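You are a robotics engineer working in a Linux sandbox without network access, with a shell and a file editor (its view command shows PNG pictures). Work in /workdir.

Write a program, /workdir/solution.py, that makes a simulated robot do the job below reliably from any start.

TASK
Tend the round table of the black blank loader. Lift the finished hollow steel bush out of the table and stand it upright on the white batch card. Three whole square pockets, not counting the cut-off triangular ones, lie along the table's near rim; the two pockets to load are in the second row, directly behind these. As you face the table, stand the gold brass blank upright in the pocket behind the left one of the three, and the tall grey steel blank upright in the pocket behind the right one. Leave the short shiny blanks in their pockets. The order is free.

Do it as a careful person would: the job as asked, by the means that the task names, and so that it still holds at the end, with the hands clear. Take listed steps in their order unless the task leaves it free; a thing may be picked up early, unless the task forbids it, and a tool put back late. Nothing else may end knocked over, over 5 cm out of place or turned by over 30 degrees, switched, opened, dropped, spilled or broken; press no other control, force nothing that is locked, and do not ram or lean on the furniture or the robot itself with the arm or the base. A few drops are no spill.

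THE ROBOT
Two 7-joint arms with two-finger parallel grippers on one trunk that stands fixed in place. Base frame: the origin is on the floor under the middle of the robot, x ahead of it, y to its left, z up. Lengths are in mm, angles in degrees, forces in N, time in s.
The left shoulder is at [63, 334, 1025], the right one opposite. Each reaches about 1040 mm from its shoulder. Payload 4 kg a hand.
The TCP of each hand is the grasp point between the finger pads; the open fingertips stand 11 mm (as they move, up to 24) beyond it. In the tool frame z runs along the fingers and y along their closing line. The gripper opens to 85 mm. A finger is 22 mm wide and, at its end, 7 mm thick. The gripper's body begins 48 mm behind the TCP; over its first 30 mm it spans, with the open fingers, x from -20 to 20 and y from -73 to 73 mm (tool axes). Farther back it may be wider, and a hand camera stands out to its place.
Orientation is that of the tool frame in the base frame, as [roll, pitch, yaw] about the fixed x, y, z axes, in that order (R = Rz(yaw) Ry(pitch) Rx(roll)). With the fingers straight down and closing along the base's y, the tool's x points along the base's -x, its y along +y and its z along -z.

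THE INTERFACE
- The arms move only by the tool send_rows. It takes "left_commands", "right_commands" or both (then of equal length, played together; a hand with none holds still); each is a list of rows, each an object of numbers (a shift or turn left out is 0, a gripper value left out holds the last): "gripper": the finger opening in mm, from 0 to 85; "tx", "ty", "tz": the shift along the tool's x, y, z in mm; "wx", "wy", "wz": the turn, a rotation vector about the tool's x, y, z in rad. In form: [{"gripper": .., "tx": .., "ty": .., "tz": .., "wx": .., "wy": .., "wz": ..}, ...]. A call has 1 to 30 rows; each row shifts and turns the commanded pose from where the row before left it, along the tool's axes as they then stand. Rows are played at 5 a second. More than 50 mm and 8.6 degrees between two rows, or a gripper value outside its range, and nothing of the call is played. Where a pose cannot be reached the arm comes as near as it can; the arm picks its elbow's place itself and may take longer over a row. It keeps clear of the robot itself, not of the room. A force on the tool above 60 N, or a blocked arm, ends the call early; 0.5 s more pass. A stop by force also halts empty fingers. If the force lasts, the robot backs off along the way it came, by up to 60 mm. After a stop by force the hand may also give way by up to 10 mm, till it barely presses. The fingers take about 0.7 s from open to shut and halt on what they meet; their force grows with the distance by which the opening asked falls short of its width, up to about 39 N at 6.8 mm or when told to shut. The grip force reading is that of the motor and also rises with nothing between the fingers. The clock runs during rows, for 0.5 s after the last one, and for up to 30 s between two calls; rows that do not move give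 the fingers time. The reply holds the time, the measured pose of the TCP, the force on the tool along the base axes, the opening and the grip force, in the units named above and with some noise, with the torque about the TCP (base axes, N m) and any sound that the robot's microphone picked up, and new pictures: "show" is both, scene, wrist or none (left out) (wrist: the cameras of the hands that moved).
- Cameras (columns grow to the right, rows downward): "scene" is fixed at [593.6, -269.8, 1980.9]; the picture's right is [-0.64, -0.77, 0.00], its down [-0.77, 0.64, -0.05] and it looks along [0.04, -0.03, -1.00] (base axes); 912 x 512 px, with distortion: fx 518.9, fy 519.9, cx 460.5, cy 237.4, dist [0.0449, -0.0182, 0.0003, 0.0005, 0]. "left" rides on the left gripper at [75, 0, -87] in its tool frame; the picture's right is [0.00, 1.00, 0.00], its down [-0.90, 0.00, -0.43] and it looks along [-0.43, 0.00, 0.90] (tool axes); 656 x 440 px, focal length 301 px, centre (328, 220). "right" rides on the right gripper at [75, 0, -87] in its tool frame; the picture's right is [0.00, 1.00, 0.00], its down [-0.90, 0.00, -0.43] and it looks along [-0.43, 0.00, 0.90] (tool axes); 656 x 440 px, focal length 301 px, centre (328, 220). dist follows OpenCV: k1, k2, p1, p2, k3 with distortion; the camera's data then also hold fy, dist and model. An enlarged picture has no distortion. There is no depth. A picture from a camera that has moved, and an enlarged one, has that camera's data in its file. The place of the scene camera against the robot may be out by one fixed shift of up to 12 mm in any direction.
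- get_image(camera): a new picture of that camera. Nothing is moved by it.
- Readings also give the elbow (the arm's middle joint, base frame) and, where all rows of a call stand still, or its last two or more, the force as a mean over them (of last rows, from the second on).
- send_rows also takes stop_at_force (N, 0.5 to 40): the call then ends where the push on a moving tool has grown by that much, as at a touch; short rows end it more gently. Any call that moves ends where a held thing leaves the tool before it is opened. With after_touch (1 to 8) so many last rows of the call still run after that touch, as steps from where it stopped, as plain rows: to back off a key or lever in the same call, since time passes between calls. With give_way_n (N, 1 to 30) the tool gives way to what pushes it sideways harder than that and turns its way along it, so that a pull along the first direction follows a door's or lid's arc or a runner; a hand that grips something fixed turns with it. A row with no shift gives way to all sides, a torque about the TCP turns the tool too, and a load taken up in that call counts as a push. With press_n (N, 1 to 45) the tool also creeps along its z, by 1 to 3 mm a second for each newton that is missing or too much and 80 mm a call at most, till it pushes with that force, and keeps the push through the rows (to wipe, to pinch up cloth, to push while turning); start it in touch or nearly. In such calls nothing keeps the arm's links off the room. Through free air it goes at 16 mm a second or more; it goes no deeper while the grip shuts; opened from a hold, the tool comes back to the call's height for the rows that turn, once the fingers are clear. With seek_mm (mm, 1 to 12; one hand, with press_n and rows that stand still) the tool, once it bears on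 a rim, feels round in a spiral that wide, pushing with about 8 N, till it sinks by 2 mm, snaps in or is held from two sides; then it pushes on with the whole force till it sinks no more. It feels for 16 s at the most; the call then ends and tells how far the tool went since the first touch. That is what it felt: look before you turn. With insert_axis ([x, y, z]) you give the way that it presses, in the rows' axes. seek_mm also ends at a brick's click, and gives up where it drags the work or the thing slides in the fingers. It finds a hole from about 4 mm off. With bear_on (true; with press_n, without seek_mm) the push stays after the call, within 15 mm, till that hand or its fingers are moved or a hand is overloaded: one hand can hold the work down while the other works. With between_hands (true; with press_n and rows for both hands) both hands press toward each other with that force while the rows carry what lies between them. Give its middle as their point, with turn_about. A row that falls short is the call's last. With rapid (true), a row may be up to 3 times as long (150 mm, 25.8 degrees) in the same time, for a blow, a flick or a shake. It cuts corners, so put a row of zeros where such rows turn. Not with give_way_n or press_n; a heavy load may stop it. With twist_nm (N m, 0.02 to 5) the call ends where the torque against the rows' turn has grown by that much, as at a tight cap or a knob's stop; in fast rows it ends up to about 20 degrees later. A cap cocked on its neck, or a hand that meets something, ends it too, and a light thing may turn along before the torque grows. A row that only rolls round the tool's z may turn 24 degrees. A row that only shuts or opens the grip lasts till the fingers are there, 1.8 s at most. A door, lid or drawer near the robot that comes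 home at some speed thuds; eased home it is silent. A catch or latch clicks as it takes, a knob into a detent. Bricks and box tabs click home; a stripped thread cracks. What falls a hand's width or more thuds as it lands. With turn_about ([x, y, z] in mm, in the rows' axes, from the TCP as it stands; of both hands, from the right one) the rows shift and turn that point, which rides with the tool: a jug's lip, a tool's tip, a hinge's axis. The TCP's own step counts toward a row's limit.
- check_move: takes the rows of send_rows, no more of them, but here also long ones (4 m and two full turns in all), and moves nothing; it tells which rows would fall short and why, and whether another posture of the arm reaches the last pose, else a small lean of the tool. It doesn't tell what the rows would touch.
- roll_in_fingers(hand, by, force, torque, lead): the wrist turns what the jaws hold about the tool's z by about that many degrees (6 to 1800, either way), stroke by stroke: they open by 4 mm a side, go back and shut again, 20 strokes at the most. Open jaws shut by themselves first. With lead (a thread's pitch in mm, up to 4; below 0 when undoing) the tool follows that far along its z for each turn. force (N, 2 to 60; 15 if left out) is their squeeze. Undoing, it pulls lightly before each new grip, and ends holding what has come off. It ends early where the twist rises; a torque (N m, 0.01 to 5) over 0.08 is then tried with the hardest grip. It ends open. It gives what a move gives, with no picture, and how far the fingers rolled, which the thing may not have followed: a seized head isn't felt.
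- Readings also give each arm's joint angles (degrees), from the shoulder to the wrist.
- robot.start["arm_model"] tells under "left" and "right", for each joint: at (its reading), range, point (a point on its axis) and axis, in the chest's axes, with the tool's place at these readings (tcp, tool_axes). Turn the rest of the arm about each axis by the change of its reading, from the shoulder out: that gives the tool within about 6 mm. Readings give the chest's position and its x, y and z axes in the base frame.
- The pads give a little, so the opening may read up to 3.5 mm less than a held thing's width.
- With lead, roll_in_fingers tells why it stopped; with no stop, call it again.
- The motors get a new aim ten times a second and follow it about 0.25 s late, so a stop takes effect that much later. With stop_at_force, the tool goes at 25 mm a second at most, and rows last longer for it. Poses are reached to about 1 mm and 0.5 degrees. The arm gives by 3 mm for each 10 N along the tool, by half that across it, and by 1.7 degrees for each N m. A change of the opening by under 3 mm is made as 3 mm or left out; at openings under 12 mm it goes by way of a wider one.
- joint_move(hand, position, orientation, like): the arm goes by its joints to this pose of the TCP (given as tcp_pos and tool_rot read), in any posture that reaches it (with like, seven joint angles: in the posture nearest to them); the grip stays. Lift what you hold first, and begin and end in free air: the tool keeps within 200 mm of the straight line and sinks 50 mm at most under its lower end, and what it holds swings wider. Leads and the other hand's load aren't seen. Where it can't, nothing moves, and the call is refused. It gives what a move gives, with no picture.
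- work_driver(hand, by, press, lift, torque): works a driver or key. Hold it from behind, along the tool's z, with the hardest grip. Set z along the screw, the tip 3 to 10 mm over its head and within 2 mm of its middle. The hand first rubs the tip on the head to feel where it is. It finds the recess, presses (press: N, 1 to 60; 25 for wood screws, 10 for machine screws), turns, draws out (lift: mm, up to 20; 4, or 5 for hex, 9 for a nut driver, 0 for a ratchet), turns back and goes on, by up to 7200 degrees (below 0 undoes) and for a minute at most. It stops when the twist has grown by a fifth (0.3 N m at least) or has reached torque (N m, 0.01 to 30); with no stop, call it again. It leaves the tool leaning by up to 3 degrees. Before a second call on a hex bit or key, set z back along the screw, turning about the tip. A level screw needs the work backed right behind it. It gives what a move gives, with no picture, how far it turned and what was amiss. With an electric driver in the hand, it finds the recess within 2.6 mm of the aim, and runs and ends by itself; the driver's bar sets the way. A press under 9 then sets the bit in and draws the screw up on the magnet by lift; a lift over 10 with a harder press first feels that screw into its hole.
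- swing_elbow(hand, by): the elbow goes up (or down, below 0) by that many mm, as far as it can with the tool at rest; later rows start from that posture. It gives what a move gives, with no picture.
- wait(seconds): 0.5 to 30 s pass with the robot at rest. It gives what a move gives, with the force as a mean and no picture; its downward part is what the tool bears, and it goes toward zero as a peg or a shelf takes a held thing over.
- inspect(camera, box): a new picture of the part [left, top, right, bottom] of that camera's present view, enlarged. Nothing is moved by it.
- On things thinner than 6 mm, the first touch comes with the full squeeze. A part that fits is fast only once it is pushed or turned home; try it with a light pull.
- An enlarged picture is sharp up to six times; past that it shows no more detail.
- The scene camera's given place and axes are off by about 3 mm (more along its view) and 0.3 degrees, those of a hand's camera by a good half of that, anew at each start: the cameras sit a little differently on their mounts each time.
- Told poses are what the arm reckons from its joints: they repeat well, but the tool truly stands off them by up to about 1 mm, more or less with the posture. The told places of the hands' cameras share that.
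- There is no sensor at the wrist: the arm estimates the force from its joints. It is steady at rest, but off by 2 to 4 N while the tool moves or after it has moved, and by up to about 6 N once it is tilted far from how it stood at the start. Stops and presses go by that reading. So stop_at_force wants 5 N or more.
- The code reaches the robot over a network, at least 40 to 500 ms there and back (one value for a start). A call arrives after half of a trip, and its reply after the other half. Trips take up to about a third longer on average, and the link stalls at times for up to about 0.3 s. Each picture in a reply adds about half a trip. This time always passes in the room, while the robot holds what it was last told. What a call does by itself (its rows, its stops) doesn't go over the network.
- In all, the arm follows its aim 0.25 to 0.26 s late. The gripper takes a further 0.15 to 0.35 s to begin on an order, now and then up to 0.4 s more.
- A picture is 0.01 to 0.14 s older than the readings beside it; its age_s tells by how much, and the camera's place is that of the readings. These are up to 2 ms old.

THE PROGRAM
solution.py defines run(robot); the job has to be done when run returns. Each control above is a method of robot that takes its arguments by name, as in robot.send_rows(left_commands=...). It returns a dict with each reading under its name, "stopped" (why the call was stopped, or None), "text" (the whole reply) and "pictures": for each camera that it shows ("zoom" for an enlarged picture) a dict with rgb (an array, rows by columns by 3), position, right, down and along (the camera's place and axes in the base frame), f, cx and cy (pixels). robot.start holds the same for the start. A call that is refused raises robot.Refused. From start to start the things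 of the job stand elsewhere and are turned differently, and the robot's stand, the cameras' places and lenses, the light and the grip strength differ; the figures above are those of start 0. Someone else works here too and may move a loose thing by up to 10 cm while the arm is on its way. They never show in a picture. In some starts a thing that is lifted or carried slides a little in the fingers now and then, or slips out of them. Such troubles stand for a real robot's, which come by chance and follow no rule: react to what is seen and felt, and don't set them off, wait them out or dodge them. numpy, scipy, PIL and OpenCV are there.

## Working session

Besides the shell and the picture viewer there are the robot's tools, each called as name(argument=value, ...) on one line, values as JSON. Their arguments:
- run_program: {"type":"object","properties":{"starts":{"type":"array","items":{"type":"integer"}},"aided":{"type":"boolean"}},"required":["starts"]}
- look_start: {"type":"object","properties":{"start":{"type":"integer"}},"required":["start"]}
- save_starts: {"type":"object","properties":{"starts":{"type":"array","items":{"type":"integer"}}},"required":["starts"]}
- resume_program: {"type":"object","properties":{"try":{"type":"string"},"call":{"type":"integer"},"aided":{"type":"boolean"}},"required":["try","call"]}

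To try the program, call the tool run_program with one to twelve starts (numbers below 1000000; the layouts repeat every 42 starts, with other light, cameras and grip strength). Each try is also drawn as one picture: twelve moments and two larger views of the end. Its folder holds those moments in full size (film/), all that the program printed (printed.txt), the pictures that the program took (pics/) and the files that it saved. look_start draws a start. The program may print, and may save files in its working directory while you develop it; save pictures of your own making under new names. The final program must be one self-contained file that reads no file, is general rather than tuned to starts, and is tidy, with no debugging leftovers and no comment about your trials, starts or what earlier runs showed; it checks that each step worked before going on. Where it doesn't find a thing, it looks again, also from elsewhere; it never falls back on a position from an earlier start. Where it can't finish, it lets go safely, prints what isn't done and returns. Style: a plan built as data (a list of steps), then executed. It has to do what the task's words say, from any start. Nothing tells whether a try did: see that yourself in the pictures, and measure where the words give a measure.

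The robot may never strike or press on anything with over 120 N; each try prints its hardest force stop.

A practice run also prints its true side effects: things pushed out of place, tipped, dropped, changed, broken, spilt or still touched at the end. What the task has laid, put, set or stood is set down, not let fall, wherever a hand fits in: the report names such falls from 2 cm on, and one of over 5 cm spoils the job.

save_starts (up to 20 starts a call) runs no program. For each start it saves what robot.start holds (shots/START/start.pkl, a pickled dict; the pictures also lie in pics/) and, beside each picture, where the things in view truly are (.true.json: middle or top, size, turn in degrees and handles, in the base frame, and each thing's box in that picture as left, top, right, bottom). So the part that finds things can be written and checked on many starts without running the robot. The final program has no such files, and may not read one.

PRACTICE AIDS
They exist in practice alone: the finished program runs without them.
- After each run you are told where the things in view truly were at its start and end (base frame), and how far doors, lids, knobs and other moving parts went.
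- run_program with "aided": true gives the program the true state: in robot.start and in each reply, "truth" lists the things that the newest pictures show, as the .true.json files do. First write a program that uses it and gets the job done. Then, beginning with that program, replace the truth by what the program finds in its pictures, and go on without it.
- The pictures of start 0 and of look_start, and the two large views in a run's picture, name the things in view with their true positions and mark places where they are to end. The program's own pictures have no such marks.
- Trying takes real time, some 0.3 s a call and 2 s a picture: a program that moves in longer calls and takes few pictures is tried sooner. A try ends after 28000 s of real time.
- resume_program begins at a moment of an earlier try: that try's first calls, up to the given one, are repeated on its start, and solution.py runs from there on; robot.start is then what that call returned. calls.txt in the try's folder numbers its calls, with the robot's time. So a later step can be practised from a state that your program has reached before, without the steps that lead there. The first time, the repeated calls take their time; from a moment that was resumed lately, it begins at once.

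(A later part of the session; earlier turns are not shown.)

```bash
cd /workdir && ls && cat mk.sh && wc -l src/* && cat src/1_head.py src/2_vision.py
```

```text
a1.py
a2.py
base.py
ev.py
g1.py
g2.py
g3.py
mk.sh
pics
runs
sh.py
shots
sol.py
solution.py
src
start0
t1.py
t2.py
tl.py
u.py
v
cd /workdir; cat src/[1-4]*.py > sol.py; if [ "$1" = final ]; then cp sol.py solution.py; else cat sol.py src/9_dev.py $1 > solution.py; fi
  114 src/1_head.py
  284 src/2_vision.py
  275 src/3_plan.py
  443 src/4_job.py
   61 src/9_dev.py
 1177 total
"""Tend the blank loader: the bush goes onto the batch card, two blanks go into their pockets.

Lengths are in mm and angles in degrees. Once the loader is found, everything is reckoned in the
loader frame: its origin is on the floor of the middle pocket of the second row, x points level
into the loader, y to the left and z up. A part's pose is its foot, with z along its axis.
"""
from collections import namedtuple
from functools import lru_cache
from itertools import product

import cv2
import numpy as np
from scipy.ndimage import map_coordinates
from scipy.spatial.transform import Rotation

Part = namedtuple("Part", "name radius height bore flange gold")
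STEEL = Part("steel blank", 20.0, 60.0, 0.0, 20.0, False)
BRASS = Part("brass blank", 15.0, 80.0, 0.0, 15.0, True)
BUSH = Part("bush", 16.0, 40.0, 10.0, 19.5, False)

# The loader's build. The round table slopes toward the robot; a grid plate with a pin on each
# crossing stands over its floor. A level ledge runs in front of it, a curved guard round its sides.
POCKET_HEIGHT = 916.0
SLOPE = 15.0
PITCH, POCKET_HALF = 92.0, 29.0
PLATE_TOP, PIN_TOP, PIN_RADIUS = 18.0, 34.0, 7.0
RIM_CENTRE, RIM_OUTER, RIM_INNER = 414.0, 576.0, 531.0
LEDGE_TOP, LEDGE_FRONT, LEDGE_RIGHT, LEDGE_LEFT = -96.0, -255.0, -668.0, 859.0
GUARD_CENTRE, GUARD_RADIUS = 464.0, 686.0
POSTS, POST_RADIUS = ((-132.0, 338.0), (-5.0, -490.0)), 16.0
CARD_HALF, CARD_THICKNESS = np.array([63.5, 38.0]), 2.0
UP = np.array([0.0, 0.0, 1.0])


# ---------------------------------------------------------------- geometry

def unit(vectors):
    return vectors / np.maximum(np.linalg.norm(vectors, axis=-1, keepdims=True), 1e-9)


def turn(axes, degrees):
    return Rotation.from_euler(axes, degrees, degrees=True).as_matrix()


def frame(origin=(0.0, 0.0, 0.0), axes=np.eye(3)):
    pose = np.eye(4)
    pose[:3, :3], pose[:3, 3] = axes, origin
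    return pose


def apply(pose, points):
    return np.asarray(points, float) @ pose[:3, :3].T + pose[:3, 3]


def inverse(pose):
    return frame(-pose[:3, :3].T @ pose[:3, 3], pose[:3, :3].T)


def angle_between(a, b):
    return np.degrees(np.arccos(np.clip(np.sum(unit(a) * unit(b), axis=-1), -1.0, 1.0)))


def standing(foot, axis=UP):
    """The pose at this foot whose z is tipped the shortest way onto the axis."""
    tip = unit(np.cross(UP, axis)) * np.radians(angle_between(UP, axis))
    return frame(foot, Rotation.from_rotvec(tip).as_matrix())


def rotation_from(a, b):
    return Rotation.from_matrix(a[:3, :3].T @ b[:3, :3]).as_rotvec()


def blend(a, b, share):
    return frame(a[:3, 3] + share * (b - a)[:3, 3],
                 a[:3, :3] @ Rotation.from_rotvec(share * rotation_from(a, b)).as_matrix())


def apart(a, b, distance, angle):
    """How far two poses are apart, in units of the given distance or angle, whichever makes more."""
    return max(np.linalg.norm((b - a)[:3, 3]) / distance, np.degrees(np.linalg.norm(rotation_from(a, b))) / angle)


def between(a, b, distance, angle):
    """Evenly spaced poses from just after a up to b."""
    count = max(1, int(np.ceil(apart(a, b, distance, angle))))
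    return [blend(a, b, (index + 1) / count) for index in range(count)]


def lattice(*ranges):
    return np.stack(np.meshgrid(*ranges, indexing="ij"), -1).reshape(-1, len(ranges)).astype(float)


TABLE = frame(axes=turn("y", -SLOPE))
TABLE_UP = TABLE[:3, 2]


def on_table(points):
    """Loader coordinates as table coordinates: uphill, left, and height over the pockets' floor."""
    return np.asarray(points) @ TABLE[:3, :3]


def rim_distance(table_points):
    return np.hypot(table_points[..., 0] - RIM_CENTRE, table_points[..., 1])


def guard_distance(points):
    return np.hypot(points[..., 0] - GUARD_CENTRE, points[..., 1])


def off_grid(values):
    """Offset from the nearest pocket's middle."""
    return values - PITCH * np.round(values / PITCH)


# ---------------------------------------------------------------- vision

class View:
    """A picture with its camera, prepared for matching outlines whatever the light."""

    def __init__(self, picture, from_base, hidden=()):
        self.position = apply(from_base, picture["position"])
        self.axes = from_base[:3, :3] @ np.stack([picture[key] for key in ("right", "down", "along")], 1)
        self.focal, self.centre = picture["f"], np.array([picture["cx"], picture["cy"]]) - 0.5
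        self.colour = cv2.GaussianBlur(np.log(np.asarray(picture["rgb"], np.float32) + 20.0), (0, 0), 1.0)
        self.open = np.ones(self.colour.shape[:2], np.uint8)
        for corners in hidden:
            pixels, depth = self.project(corners)
            if depth.min() > 5.0:
                cv2.fillConvexPoly(self.open, cv2.convexHull(pixels.astype(np.int32)), 0)
        self.light = self.colour.mean(2)
        self.yellow = self.colour[..., :2].mean(2) - self.colour[..., 2]
        layers = np.dstack([self.light, 0.5 * self.yellow])
        gx, gy = (cv2.Scharr(layers, cv2.CV_32F, *order) / 32.0 for order in ((1, 0), (0, 1)))
        energy = (gx * gx + gy * gy).sum(2)
        scale = cv2.dilate(energy, np.ones((5, 5))) + 12.0 * np.percentile(energy, 25) + 1e-5
        # Each edge as a vector at twice its normal's angle, so that its sign plays no part.
        self.edges = np.dstack([(gx * gx - gy * gy).sum(2), (2 * gx * gy).sum(2)]) / scale[..., None]
        self.wide_edges = 1.6 * cv2.GaussianBlur(self.edges, (0, 0), 1.8)

    def project(self, points):
        local = (points - self.position) @ self.axes
        return self.centre + self.focal * local[..., :2] / np.maximum(local[..., 2:], 1.0), local[..., 2]

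    def read(self, image, points):
        """The image's values at these points, and whether they are in sight."""
        pixels, depth = self.project(points)
        cells = np.rint(np.clip(pixels, 0, np.array(self.open.shape[::-1]) - 1)).astype(int)
        inside = (np.abs(cells - pixels).max(-1) < 0.6) & (depth > 1.0)
        return image[cells[..., 1], cells[..., 0]], inside & (self.open[cells[..., 1], cells[..., 0]] > 0)

    def agreement(self, points, tangents, wide=False, offset=0.0):
        """For each point of an outline, from -1 to 1: whether an edge runs along it there."""
        pixels = self.project(points)[0]
        along = unit(self.project(points + 0.1 * tangents)[0] - pixels)
        edge, seen = self.read(self.wide_edges, points)
        if not wide:
            cells = [pixels[..., 1] + offset * along[..., 0], pixels[..., 0] - offset * along[..., 1]]
            edge = np.stack([map_coordinates(self.edges[..., k], cells, order=1) for k in (0, 1)], -1)
        aligned = (edge[..., 0] * (along[..., 1] ** 2 - along[..., 0] ** 2)
                   - edge[..., 1] * 2 * along[..., 0] * along[..., 1])
        return aligned * seen, np.linalg.norm(edge, axis=-1), seen

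    def match(self, points, tangents, weights, wide=False):
        """A smooth score to fit outlines by."""
        return (self.agreement(points, tangents, wide)[0] * weights).sum(-1) / np.sum(weights, -1)

    def support(self, points, tangents, weights):
        """A strict score to believe outlines by: the share in sight that has a well-aligned edge."""
        found = False
        for offset in (-1.5, -0.5, 0.5, 1.5):
            aligned, strength, seen = self.agreement(points, tangents, offset=offset)
            found = found | ((aligned > 0.2) & (aligned > 0.9 * strength))
        return (found * weights).sum(-1) / np.maximum((seen * weights).sum(-1), 0.75 * np.sum(weights, -1))


def in_batches(score, guesses):
    return np.concatenate([score(guesses[i:i + 1000]) for i in range(0, len(guesses), 1000)])


def peaks(guesses, scores, spacing, count):
    """The best guesses, each at least the spacing from the better ones."""
    chosen = []
    while len(chosen) < count and len(guesses):
        chosen.append(guesses[np.argmax(scores)])
        distinct = (np.abs(guesses - chosen[-1]) > spacing).any(1)
        guesses, scores = guesses[distinct], scores[distinct]
    return chosen


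def climb(score, guess, steps):
    """Pattern search for the nearest summit of a score; a step of 0 keeps that parameter."""
    moves = lattice(*[(0.0, -step, step) if step else (0.0,) for step in steps])
    size = 1.0
    for _ in range(40):
        scores = score(guess + size * moves)
        best = np.argmax(scores)
        guess = guess + size * moves[best]
        size *= 0.5 if best == 0 else 1.0
        if size < 0.1:
            break
    return scores[best], guess


def best_of(results):
    return max(results, key=lambda result: result[0], default=(0.0, None))


def table_outline():
    """Points and tangents of the near rim and of the pockets that it leaves whole or cuts off."""
    marks = []
    for row, column, side, shift in product(range(-1, 2), range(-3, 4), (-POCKET_HALF, POCKET_HALF), (-16, 0, 16)):
        marks.append((row * PITCH + side, column * PITCH + shift, PLATE_TOP, 0, 1, 0))
        marks.append((row * PITCH + shift, column * PITCH + side, PLATE_TOP, 1, 0, 0))
    marks = [mark for mark in marks if rim_distance(np.array(mark)) < RIM_INNER - 3]
    for arc in np.radians(np.linspace(-36, 36, 110)):
        marks.append((RIM_CENTRE - RIM_OUTER * np.cos(arc), RIM_OUTER * np.sin(arc), PLATE_TOP,
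                      np.sin(arc), np.cos(arc), 0))
    marks = np.array(marks)
    return apply(TABLE, marks[:, :3]), apply(TABLE, marks[:, 3:])


def turned_about_z(points, degrees):
    """The points once for each of the angles."""
    cos, sin = np.cos(np.radians(degrees))[:, None], np.sin(np.radians(degrees))[:, None]
    x, y, z = points.T
    return np.stack([cos * x - sin * y, sin * x + cos * y, z + 0 * cos], -1)


def find_loader(view, guess=None):
    """Score and (x, y, yaw) of the loader in a base-frame view; the rim tells the pockets apart."""
    points, tangents = table_outline()

    def score(places, wide=False, every=1):
        origins = np.c_[places[:, :2], np.full(len(places), POCKET_HEIGHT)]
        return view.match(origins[:, None] + turned_about_z(points[::every], places[:, 2]),
                          turned_about_z(tangents[::every], places[:, 2]), np.ones(len(points[::every])), wide)

    guesses = [guess]
    if guess is None:
        x, y = view.position[:2]
        places = lattice(x + np.arange(150, 520, 7), y + np.arange(-280, 281, 7), np.arange(-12, 13, 2))
        guesses = peaks(places, in_batches(lambda batch: score(batch, True, 3), places), (30, 30, 5), 8)
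    guesses = [climb(lambda batch: score(batch, True), place, (3, 3, 1))[1] for place in guesses]
    return best_of(climb(score, place, (1, 1, 0.2)) for place in guesses)


def part_outline(part, middles, axes, eye):
    """Points, tangents and weights of the edges that the eye sees of a part in each of these poses."""
    height = np.sum((eye - middles) * axes, -1, keepdims=True)
    outward = eye - middles - height * axes
    toward, across = unit(outward)[:, None], np.cross(axes, unit(outward))[:, None]
    limb = np.arccos(np.minimum(part.radius / np.maximum(np.linalg.norm(outward, axis=-1), 1e-6), 1.0))[:, None]
    middles, axes, half = middles[:, None], axes[:, None], part.height / 2
    pieces = []

    def ring(radius, level, count, near_side, weight):
        arcs = np.linspace(-np.pi, np.pi, count, endpoint=False)
        cos, sin = np.cos(arcs)[:, None], np.sin(arcs)[:, None]
        seen = (height * np.sign(level) > half) | (near_side & (np.abs(arcs) < limb))
        pieces.append((middles + level * axes + radius * (cos * toward + sin * across),
                       cos * across - sin * toward, weight * seen))

    ring(part.radius - 0.4, half - 0.4, 32, True, 1.0)
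    ring(part.flange - 0.4, 0.4 - half, 32, True, np.where(height < -half, 1.0, 0.6))
    if part.bore:
        ring(part.bore, half, 20, False, 1.0)
        ring(part.bore, -half, 20, False, 1.0)
    side_on = np.linalg.norm(outward, axis=-1) / np.linalg.norm(eye - middles[:, 0], axis=-1)
    levels = np.linspace(-0.8 * half, 0.8 * half, 8)[:, None]
    for sign in (-1, 1):
        points = middles + levels * axes + part.radius * (np.cos(limb)[..., None] * toward
                                                          + sign * np.sin(limb)[..., None] * across)
        weight = side_on[:, None] * (limb > 0) * np.full(len(levels), 0.4 * part.height / part.radius)
        pieces.append((points, np.broadcast_to(axes, points.shape), weight))
    return [np.concatenate(piece, 1) for piece in zip(*pieces)]


def has_colour(view, part, middles, axes):
    """How much of a part in each of these poses has the part's hue."""
    points = middles[:, None] + axes[:, None] * part.height * np.array([-0.3, 0.0, 0.25, 0.5])[:, None]
    yellow, seen = view.read(view.yellow, points)
    return (((yellow > 0.25) == part.gold) & seen).sum(1) / np.maximum(seen.sum(1), 1)


def part_score(view, part, middles, axes, wide=False):
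    outline = part_outline(part, middles, axes, view.position)
    return view.match(*outline, wide) * np.minimum(1.0, 1.5 * has_colour(view, part, middles, axes))


def part_support(view, part, middles, axes):
    outline = part_outline(part, middles, axes, view.position)
    return view.support(*outline) * np.minimum(1.0, 1.5 * has_colour(view, part, middles, axes))


Rest = namedtuple("Rest", "surface lying")
SURFACES = {"ledge": frame((0, 0, LEDGE_TOP)), "pocket": TABLE, "plate": TABLE @ frame((0, 0, PLATE_TOP))}
UPRIGHT = tuple(Rest(surface, False) for surface in SURFACES)
FALLEN = (Rest("ledge", True), Rest("plate", True))


def resting(part, rest, places):
    """Middles and axes of a part that rests in this way at these (x, y, heading) of the surface."""
    surface, heading = SURFACES[rest.surface], np.radians(places[:, 2])
    axes = np.c_[np.cos(heading), np.sin(heading), 0 * heading] if rest.lying else np.tile(UP, (len(places), 1))
    level = (part.radius + part.flange) / 2 if rest.lying else part.height / 2
    return apply(surface, np.c_[places[:, :2], np.full(len(places), level)]), axes @ surface[:3, :3].T


def can_rest(part, rest, places):
    if rest.surface == "ledge":
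        between_posts = (places[:, 1] < POSTS[0][1]) & (places[:, 1] > POSTS[1][1])
        return ((places[:, 0] > LEDGE_FRONT) & (places[:, 1] > LEDGE_RIGHT) & (places[:, 1] < LEDGE_LEFT)
                & (guard_distance(places) > np.where(between_posts, GUARD_RADIUS - 80, GUARD_RADIUS + 10)))
    if rest.surface == "plate":
        over_pocket = np.abs(off_grid(places[:, :2])).max(1) < POCKET_HALF - 4
        return (rim_distance(places) < RIM_OUTER) & (rest.lying | ~over_pocket | (rim_distance(places) > RIM_INNER))
    return ((np.abs(off_grid(places[:, :2])).max(1) < POCKET_HALF - part.radius + 5)
            & (rim_distance(places) < RIM_INNER - part.radius + 5))


def find_part(view, part, rests, near, reach):
    """Score, pose and way of resting of the best match for a part within reach of a point."""
    results = []
    step = np.clip(np.linalg.norm(view.position - near) * 2.4 / view.focal, 1.2, 4.0)
    for rest in rests:
        def score(places, wide=False, rest=rest):
            return part_score(view, part, *resting(part, rest, places), wide)

        x, y, _ = apply(inverse(SURFACES[rest.surface]), near)
        pace = step * (1.4 if rest.lying else 1.0)
        places = lattice(np.arange(max(x - reach, LEDGE_FRONT), min(x + reach, 1.5 * PITCH), pace),
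                         np.arange(y - reach, y + reach, pace), [0.0])
        places = places[can_rest(part, rest, places)]
        places = places[has_colour(view, part, *resting(part, rest, places)) > 0.2]
        if rest.lying:
            headings = np.arange(0, 360 if part.bore else 180, 10)
            places = (places[:, None] + lattice([0], [0], headings)).reshape(-1, 3)
        if not len(places):
            continue
        for place in peaks(places, in_batches(lambda batch: score(batch, True), places), (6, 6, 25), 5):
            value, place = climb(score, place, (pace / 2, pace / 2, 4 * rest.lying))
            middles, axes = resting(part, rest, place[None])
            value = (value + 2 * part_support(view, part, middles, axes)[0]) / 3
            results.append((value, standing(middles[0] - axes[0] * part.height / 2, axes[0])))
    return best_of(results)


def find_held(view, part, held):
    """Score and pose of a part that was last at the given pose, in a tool-frame view.

    Between flat pads it can only slide along its axis, shift across it and swing about the closing line.
    """
    def poses(moves):
        swings = turn("y", moves[:, 2:])
        middles = apply(held, np.c_[moves[:, 1], np.zeros(len(moves)), part.height / 2 - moves[:, 0]])
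        return np.einsum("nij,nj->ni", swings, middles), swings @ held[:3, 2]

    def doubt(moves):
        return np.tanh(np.abs(moves) / (3.0, 3.0, 8.0)) @ (0.02, 0.03, 0.05)

    def score(moves, wide=False):
        return part_score(view, part, *poses(moves), wide) - doubt(moves)

    moves = lattice(np.arange(-12, part.height * 0.7, 2.0), np.arange(-15, 18, 1.5), np.arange(-60, 61, 6))
    guesses = [np.zeros(3)] + peaks(moves, in_batches(lambda batch: score(batch, True), moves), (5, 3, 10), 6)
    _, move = best_of(climb(score, guess, (1.0, 0.5, 2.0)) for guess in guesses)
    swung = frame(axes=turn("y", move[2])) @ held @ frame((move[1], 0, -move[0]))
    return part_support(view, part, *poses(move[None]))[0], swung


def find_card(view):
    """Score and pose of the white card, from the step in brightness along its border."""
    marks = [(x, side * CARD_HALF[1], 0, 0, side, 0) for x in np.linspace(-58, 58, 12) for side in (-1, 1)]
    marks += [(side * CARD_HALF[0], y, 0, side, 0, 0) for y in np.linspace(-33, 33, 8) for side in (-1, 1)]
    border, outward = np.split(np.array(marks, float), 2, axis=1)
    level = LEDGE_TOP + CARD_THICKNESS

    def score(places, width):
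        origins = np.c_[places[:, :2], np.full(len(places), level)][:, None]
        inner, inner_seen = view.read(view.light, origins + turned_about_z(border - width * outward, places[:, 2]))
        outer, outer_seen = view.read(view.light, origins + turned_about_z(border + width * outward, places[:, 2]))
        return (np.tanh((inner - outer) / 0.4) * (inner_seen & outer_seen)).mean(1)

    spots = lattice(np.arange(LEDGE_FRONT + 10, 100, 6), np.arange(LEDGE_RIGHT, LEDGE_LEFT, 6), [level])
    spots = spots[can_rest(BUSH, UPRIGHT[0], spots)]
    light, seen = view.read(view.light, spots[:, None] + lattice((-25, 0, 25), (-25, 0, 25), [0]))
    if not seen.any():
        return 0.0, None
    spots = spots[((light > np.median(light[seen]) + 0.35) & seen).sum(1) >= 3]
    places = (spots[:, None] * (1, 1, 0) + lattice([0], [0], np.arange(0, 180, 9))).reshape(-1, 3)
    if not len(places):
        return 0.0, None
    guesses = peaks(places, in_batches(lambda batch: score(batch, 7), places), (20, 20, 20), 4)
    value, place = best_of(climb(lambda batch: (score(batch, 2) + score(batch, 5)) / 2, guess, (3, 3, 3))
                           for guess in guesses)
    return value, frame((place[0], place[1], level), turn("z", place[2]))
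```

```bash
cd /workdir && cat src/3_plan.py
```

```text
# ---------------------------------------------------------------- planning

SHOULDERS = {"left": (60.0, 333.0, 1025.0), "right": (60.0, -333.0, 1025.0)}
UPPER_ARM, FOREARM, WRIST_TO_TCP = 421.0, 314.0, 310.0
LANE = -203.0           # parts travel along this line of the ledge
CLEARANCE = 2.0         # least room round the hand
STAND_OFF = 80.0        # how far back along its fingers the hand waits and looks
SPINS = np.arange(-180.0, 180.0, 5.0)

# A stage is a straight stretch of a part's way; it ends with a look at the part in the fingers.
Stage = namedtuple("Stage", "poses pace touch")
Transfer = namedtuple("Transfer", "cost held stages")


def opening(part):
    return 2 * part.radius + 20.0


def hand_boxes(gap):
    """The hand as boxes in the tool frame: ranges of x, y and z, and how finely to sample them."""
    tip = np.sqrt(57.2 ** 2 - (gap / 2 - 5.2) ** 2) - 32.3
    finger = [(11, 0, 8, 0, 16, 8), (11, 0, 15, 16, 38, 11), (19, 2, 32, 38, 72, 13)]
    boxes = [((-half, half), (side * (gap / 2 + inner), side * (gap / 2 + outer)), (tip - back, tip - front), grain)
             for side in (-1, 1) for half, inner, outer, front, back, grain in finger]
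    return boxes + [((-20, 20), (-70, 70), (-100, -48), 14), ((-38, 38), (-22, 22), (-200, -85), 26),
                    ((-22, 22), (-38, 38), (-200, -85), 26), ((-60, -38), (-22, 22), (-122, -80), 15),
                    ((60, 98), (-23, 23), (-118, -78), 24), ((38, 78), (-46, 46), (-180, -125), 30),
                    ((-45, 45), (-45, 45), (-355, -200), 32)]


@lru_cache(None)
def hand_points(gap):
    return np.concatenate([lattice(*[np.linspace(a, b, int(np.ceil(abs(b - a) / grain)) + 1) for a, b in spans])
                           for *spans, grain in hand_boxes(gap)])


def distance_to_part(points, part, pose, radius):
    local = apply(inverse(pose), points)
    return np.maximum(np.hypot(local[..., 0], local[..., 1]) - radius,
                      np.abs(local[..., 2] - part.height / 2) - part.height / 2)


def room_at(points, others):
    """Room from points to the loader and to other parts, with allowances for all but the flat faces."""
    x, y, z = np.moveaxis(points, -1, 0)
    table = on_table(points)
    from_pin = off_grid(table[..., :2] + PITCH / 2)
    has_pin = (table[..., 0] > -PITCH) & (rim_distance(table[..., :2] - from_pin) < RIM_OUTER - 18)
    pin = np.maximum(table[..., 2] - PIN_TOP, np.hypot(from_pin[..., 0], from_pin[..., 1]) - PIN_RADIUS - 3) - 1
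    rooms = [np.maximum(z - LEDGE_TOP, LEDGE_FRONT - 5 - x),
             np.maximum(table[..., 2] - PLATE_TOP, rim_distance(table) - RIM_OUTER - 5),
             np.where(has_pin, pin, np.inf),
             np.where((y > POSTS[0][1]) | (y < POSTS[1][1]), GUARD_RADIUS, np.inf)]
    rooms[-1] = np.abs(guard_distance(points) - rooms[-1]) - 14
    rooms += [np.hypot(x - post_x, y - post_y) - POST_RADIUS - 10 for post_x, post_y in POSTS]
    rooms += [distance_to_part(points, part, pose, part.flange) - 5 for part, pose in others.items()]
    return np.minimum.reduce(rooms)


def hand_room(tools, gap, others):
    tools = np.asarray(tools)
    points = hand_points(round(gap)) @ tools[:, :3, :3].transpose(0, 2, 1) + tools[:, None, :3, 3]
    return room_at(points, others).min(1)


def strain(tools, shoulder, side):
    """How awkward each tool pose is for the arm, reckoned with its elbow up; infinite out of reach."""
    pointing = tools[:, :3, 2]
    to_wrist = tools[:, :3, 3] - WRIST_TO_TCP * pointing - shoulder
    span = np.linalg.norm(to_wrist, axis=1)
    left = unit(np.cross(UP, to_wrist))
    drop = np.arccos(np.clip((FOREARM ** 2 + span ** 2 - UPPER_ARM ** 2) / (2 * FOREARM * span), -1, 1))[:, None]
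    forearm = unit(to_wrist) * np.cos(drop) - np.cross(unit(to_wrist), left) * np.sin(drop)
    bend, roll = angle_between(forearm, pointing), angle_between(-left, tools[:, :3, 1])
    outward = (90 - angle_between(left, pointing)) * (1 if side == "left" else -1)
    cost = (np.exp((300 - span) / 20) + np.exp((span - 660) / 25) + np.exp((bend - 90) / 10)
            + ((outward - 15) / 70) ** 2 + (roll / 100) ** 4)
    return np.where((span > 262) & (span < 680) & (bend < 108) & (roll < 135) & (to_wrist[:, 0] > 120), cost, np.inf)


def backed_off(tool, distance):
    return tool @ frame((0, 0, -distance))


def over_table(pose):
    table = on_table(pose[:3, 3])
    return rim_distance(table) < RIM_OUTER + 10 and table[2] > -10


def in_pocket(pose):
    return over_table(pose) and on_table(pose[:3, 3])[2] < PLATE_TOP - 4


def has_fallen(pose):
    return angle_between(pose[:3, 2], TABLE_UP if over_table(pose) else UP) > 20


def middle_of(part, pose):
    return apply(pose, (0, 0, part.height / 2))


def off_card(card, point):
    return np.max(np.abs(apply(inverse(card), point)[:2]) - CARD_HALF)


def table_pose(uphill, left, height):
    return TABLE @ frame((uphill, left, height))


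def rim_middle(left):
    return RIM_CENTRE - np.sqrt(((RIM_OUTER + RIM_INNER) / 2) ** 2 - left ** 2)


def way_up(part, start):
    """Stages that free a part from where it rests, and turn it upright if it lies."""
    if has_fallen(start):
        middle = middle_of(part, start) + (0, 0, part.height / 2 + 5 + (20 if over_table(start) else 0))
        to_foot = frame((0, 0, -part.height / 2))
        raised = frame(middle, start[:3, :3])
        return [Stage([raised @ to_foot], 8, None),
                Stage([pose @ to_foot for pose in between(raised, frame(middle), 20, 8)], 15, None)]
    if not in_pocket(start):
        return []
    foot = on_table(start[:3, 3])
    centre = foot[:2] - off_grid(foot[:2])
    centre[0] += max(0.0, rim_distance(centre) + POCKET_HALF - RIM_INNER) / 2
    # A flange may reach under the plate, so the part goes to the pocket's middle first.
    return [Stage([table_pose(*foot[:2], 2), table_pose(*centre, 3)], 3, None),
            Stage([table_pose(*centre, PLATE_TOP + 8)], 5, 14)]


def way_along_ledge(part, start, end, others, card):
    """Stages along the lane: low over the ledge, over anything in the way, short near the card."""
    corners = [start, end]
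    sense = np.sign(end[1] - start[1])
    slants = [abs(point[0] - LANE) for point in corners]
    if abs(end[1] - start[1]) > sum(slants):
        corners[1:1] = [(LANE, start[1] + sense * slants[0]), (LANE, end[1] - sense * slants[1])]
    corners = np.array(corners)
    run = np.r_[0, np.cumsum(np.linalg.norm(np.diff(corners, axis=0), axis=1))]
    marks = np.linspace(0, run[-1], int(np.ceil(run[-1] / 20)) + 1)
    spots = np.c_[np.interp(marks, run, corners[:, 0]), np.interp(marks, run, corners[:, 1]),
                  np.full(len(marks), LEDGE_TOP + (12 if part.bore else 22))]
    for other, pose in others.items():
        middle = middle_of(other, pose)
        extent = other.height / 2 if has_fallen(pose) else other.flange
        close = np.linalg.norm(spots[:, :2] - middle[:2], axis=1) < extent + part.flange + 25
        if close.any() and not over_table(pose):
            close = np.convolve(close, np.ones(3))[1:-1] > 0
            spots[close, 2] = np.maximum(spots[close, 2], 2 * middle[2] - LEDGE_TOP + 15)
    stages, poses = [], []
    for index, spot in enumerate(spots):
        poses.append(frame(spot))
        limit = 2 if off_card(card, spot) < part.flange + 20 else 6
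        if index in (0, len(spots) - 1) or len(poses) >= limit:
            stages.append(Stage(poses, 21 if index else 12, None))
            poses = []
    return stages


def way(part, start, goal, others, card):
    """The stages from where a part is to just over its goal. On the table it goes between the pins."""
    stages = way_up(part, start)
    here = stages[-1].poses[-1] if stages else start
    (uphill, left, height), (goal_uphill, goal_left, _) = on_table(here[:3, 3]), on_table(goal[:3, 3])
    skim, spot = PLATE_TOP + 8, here[:2, 3]
    column = left - off_grid(left)
    leaves = not (over_table(goal) and abs(column - goal_left) < PITCH / 2)
    if over_table(here):
        if not in_pocket(start):
            stages.append(Stage([table_pose(uphill, side, max(height, skim)) for side in (left, column)], 6, None))
        if leaves:
            rim = table_pose(rim_middle(column), column, skim)
            stages += [Stage([pose], 15, None) for pose in between(stages[-1].poses[-1], rim, 70, 90)]
            spot = np.array([LANE, column])
            stages.append(Stage([frame((*spot, rim[2, 3])), frame((*spot, LEDGE_TOP + 25))], 20, None))
    if leaves or not over_table(here):
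        stages += way_along_ledge(part, spot, (LANE, goal_left) if over_table(goal) else goal[:2, 3], others, card)
        if not over_table(goal):
            return stages
        uphill = rim_middle(goal_left)
        rim = table_pose(uphill, goal_left, PLATE_TOP + 22)
        stages.append(Stage([frame((LANE, goal_left, rim[2, 3] - 8)), rim], 22, None))
        uphill += 10
    entry, above = table_pose(uphill, goal_left, skim), table_pose(goal_uphill, goal_left, skim)
    first, *rest = between(entry, above, 45, 90)
    return stages + [Stage([entry, first], 14, None)] + [Stage([pose], 14, None) for pose in rest]


def choose_spins(part, held, start, stages, goal, shoulder, side, others, holding):
    """Turn each pose of a way about the part's axis so that the hand is clear and the arm at ease."""
    dense, last = [], start
    for stage in stages:
        dense.append([])
        for pose in stage.poses:
            dense[-1] += between(last, pose, 45, 15)
            last = pose
    poses = [start] + sum(dense, []) + [goal]
    spins = np.array([frame(axes=turn("z", spin)) for spin in SPINS])
    change = np.abs((SPINS[:, None] - SPINS + 180) % 360 - 180)
    totals, sources = np.zeros(len(SPINS)), []
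    for index, pose in enumerate(poses):
        at_rest = index == len(poses) - 1 or (index == 0 and holding is None)
        most = 0 if index in (0, len(poses) - 1) or (index == 1 and holding is None) else 20
        options = totals + np.where(change <= most, (change / 12) ** 2, np.inf)
        sources.append(options.argmin(1))
        tools = pose @ spins @ inverse(held)
        totals = options.min(1) + strain(tools, shoulder, side) * (3 if at_rest else 10 / len(poses))
        if index == 0 and holding is not None:
            totals += (angle_between(tools[:, :3, 1], holding[:3, 1]) / 6) ** 2
            continue
        live = np.flatnonzero(totals < totals.min() + 25)
        if not len(live):
            return None
        room = np.full(len(SPINS), -1.0)
        room[live] = (np.min([hand_room(backed_off(tools[live], back), opening(part), others)
                              for back in (0, 12, 25, 50, STAND_OFF)], 0)
                      if at_rest else hand_room(tools[live], 2 * part.radius, others))
        totals += np.where(room >= CLEARANCE, 2 * np.exp(-np.abs(room) / 5), np.inf)
    if not np.isfinite(totals.min()):
        return None
    chosen = [totals.argmin()]
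    for source in sources[:0:-1]:
        chosen.append(source[chosen[-1]])
    spun = iter([pose @ spins[index] for pose, index in zip(poses, chosen[::-1])])
    first = Stage([next(spun)], 5, None)
    middle = [stage._replace(poses=[next(spun) for _ in group]) for stage, group in zip(stages, dense)]
    return Transfer(totals.min(), held, [first] + middle + [Stage([next(spun)], 3, None)])


def grips(part, start, goal):
    """Ways to hold a part, the surest first: as deep as the fingertips' room allows, the camera on top."""
    def held(lean, height, set_back):
        tool = frame((-set_back, 0, height), turn("y", -lean) @ np.diag([1.0, -1.0, -1.0]))
        return inverse(tool)

    if has_fallen(start):
        for leans in ((75, 60), (88, 45)):
            yield [held(lean, part.height * 0.6, 24 * np.sin(np.radians(lean)) + 11 * np.cos(np.radians(lean))
                        + 5 - part.radius) for lean in leans]
        return
    floor = PLATE_TOP if in_pocket(start) or in_pocket(goal) else part.height / 8
    for leans, extra in (((45, 55, 63), 3), ((35, 50, 63), 8), ((15, 30, 45, 60), 15)):
        heights = [floor + extra + 24 * np.cos(np.radians(lean)) + 11 * np.sin(np.radians(lean)) for lean in leans]
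        yield [held(lean, height, 6) for lean, height in zip(leans, heights) if height < part.height + 12]


def plan_transfer(part, start, goal, shoulder, side, others, card):
    """The best grip and way to bring a part to its goal with one hand, or None."""
    starts = [start]
    if has_fallen(start) and not part.bore:
        starts.append(standing(apply(start, (0, 0, part.height)), -start[:3, 2]))
    for group in grips(part, start, goal):
        plans = [choose_spins(part, held, pose, way(part, pose, goal, others, card), goal, shoulder, side, others, None)
                 for pose in starts for held in group]
        if any(plans):
            return min(filter(None, plans), key=lambda plan: plan.cost)
    return None


def free_way(start, end, gap, others):
    """Poses by which an empty hand gets from start to end with the most room."""
    def raised(pose, x, z):
        return frame((min(pose[0, 3], x), pose[1, 3], max(pose[2, 3], z)), pose[:3, :3])

    def room(corners):
        poses = [pose for a, b in zip([start] + corners, corners) for pose in between(a, b, 20, 8)]
        from_ends = [min(np.linalg.norm((pose - stop)[:3, 3]) for stop in (start, end)) for pose in poses]
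        return min(0.0, np.min(hand_room(poses, gap, others) - np.minimum(0.3 * np.array(from_ends), 25)))

    ways = [[end]] + [[raised(start, x, z), raised(end, x, z), end] for z in (40, 110) for x in (0, -240, -310)]
    ways.append([raised(start, 500, 110), raised(start, -310, 110), raised(end, -310, 110), raised(end, 500, 110), end])
    return max(ways, key=room)
```

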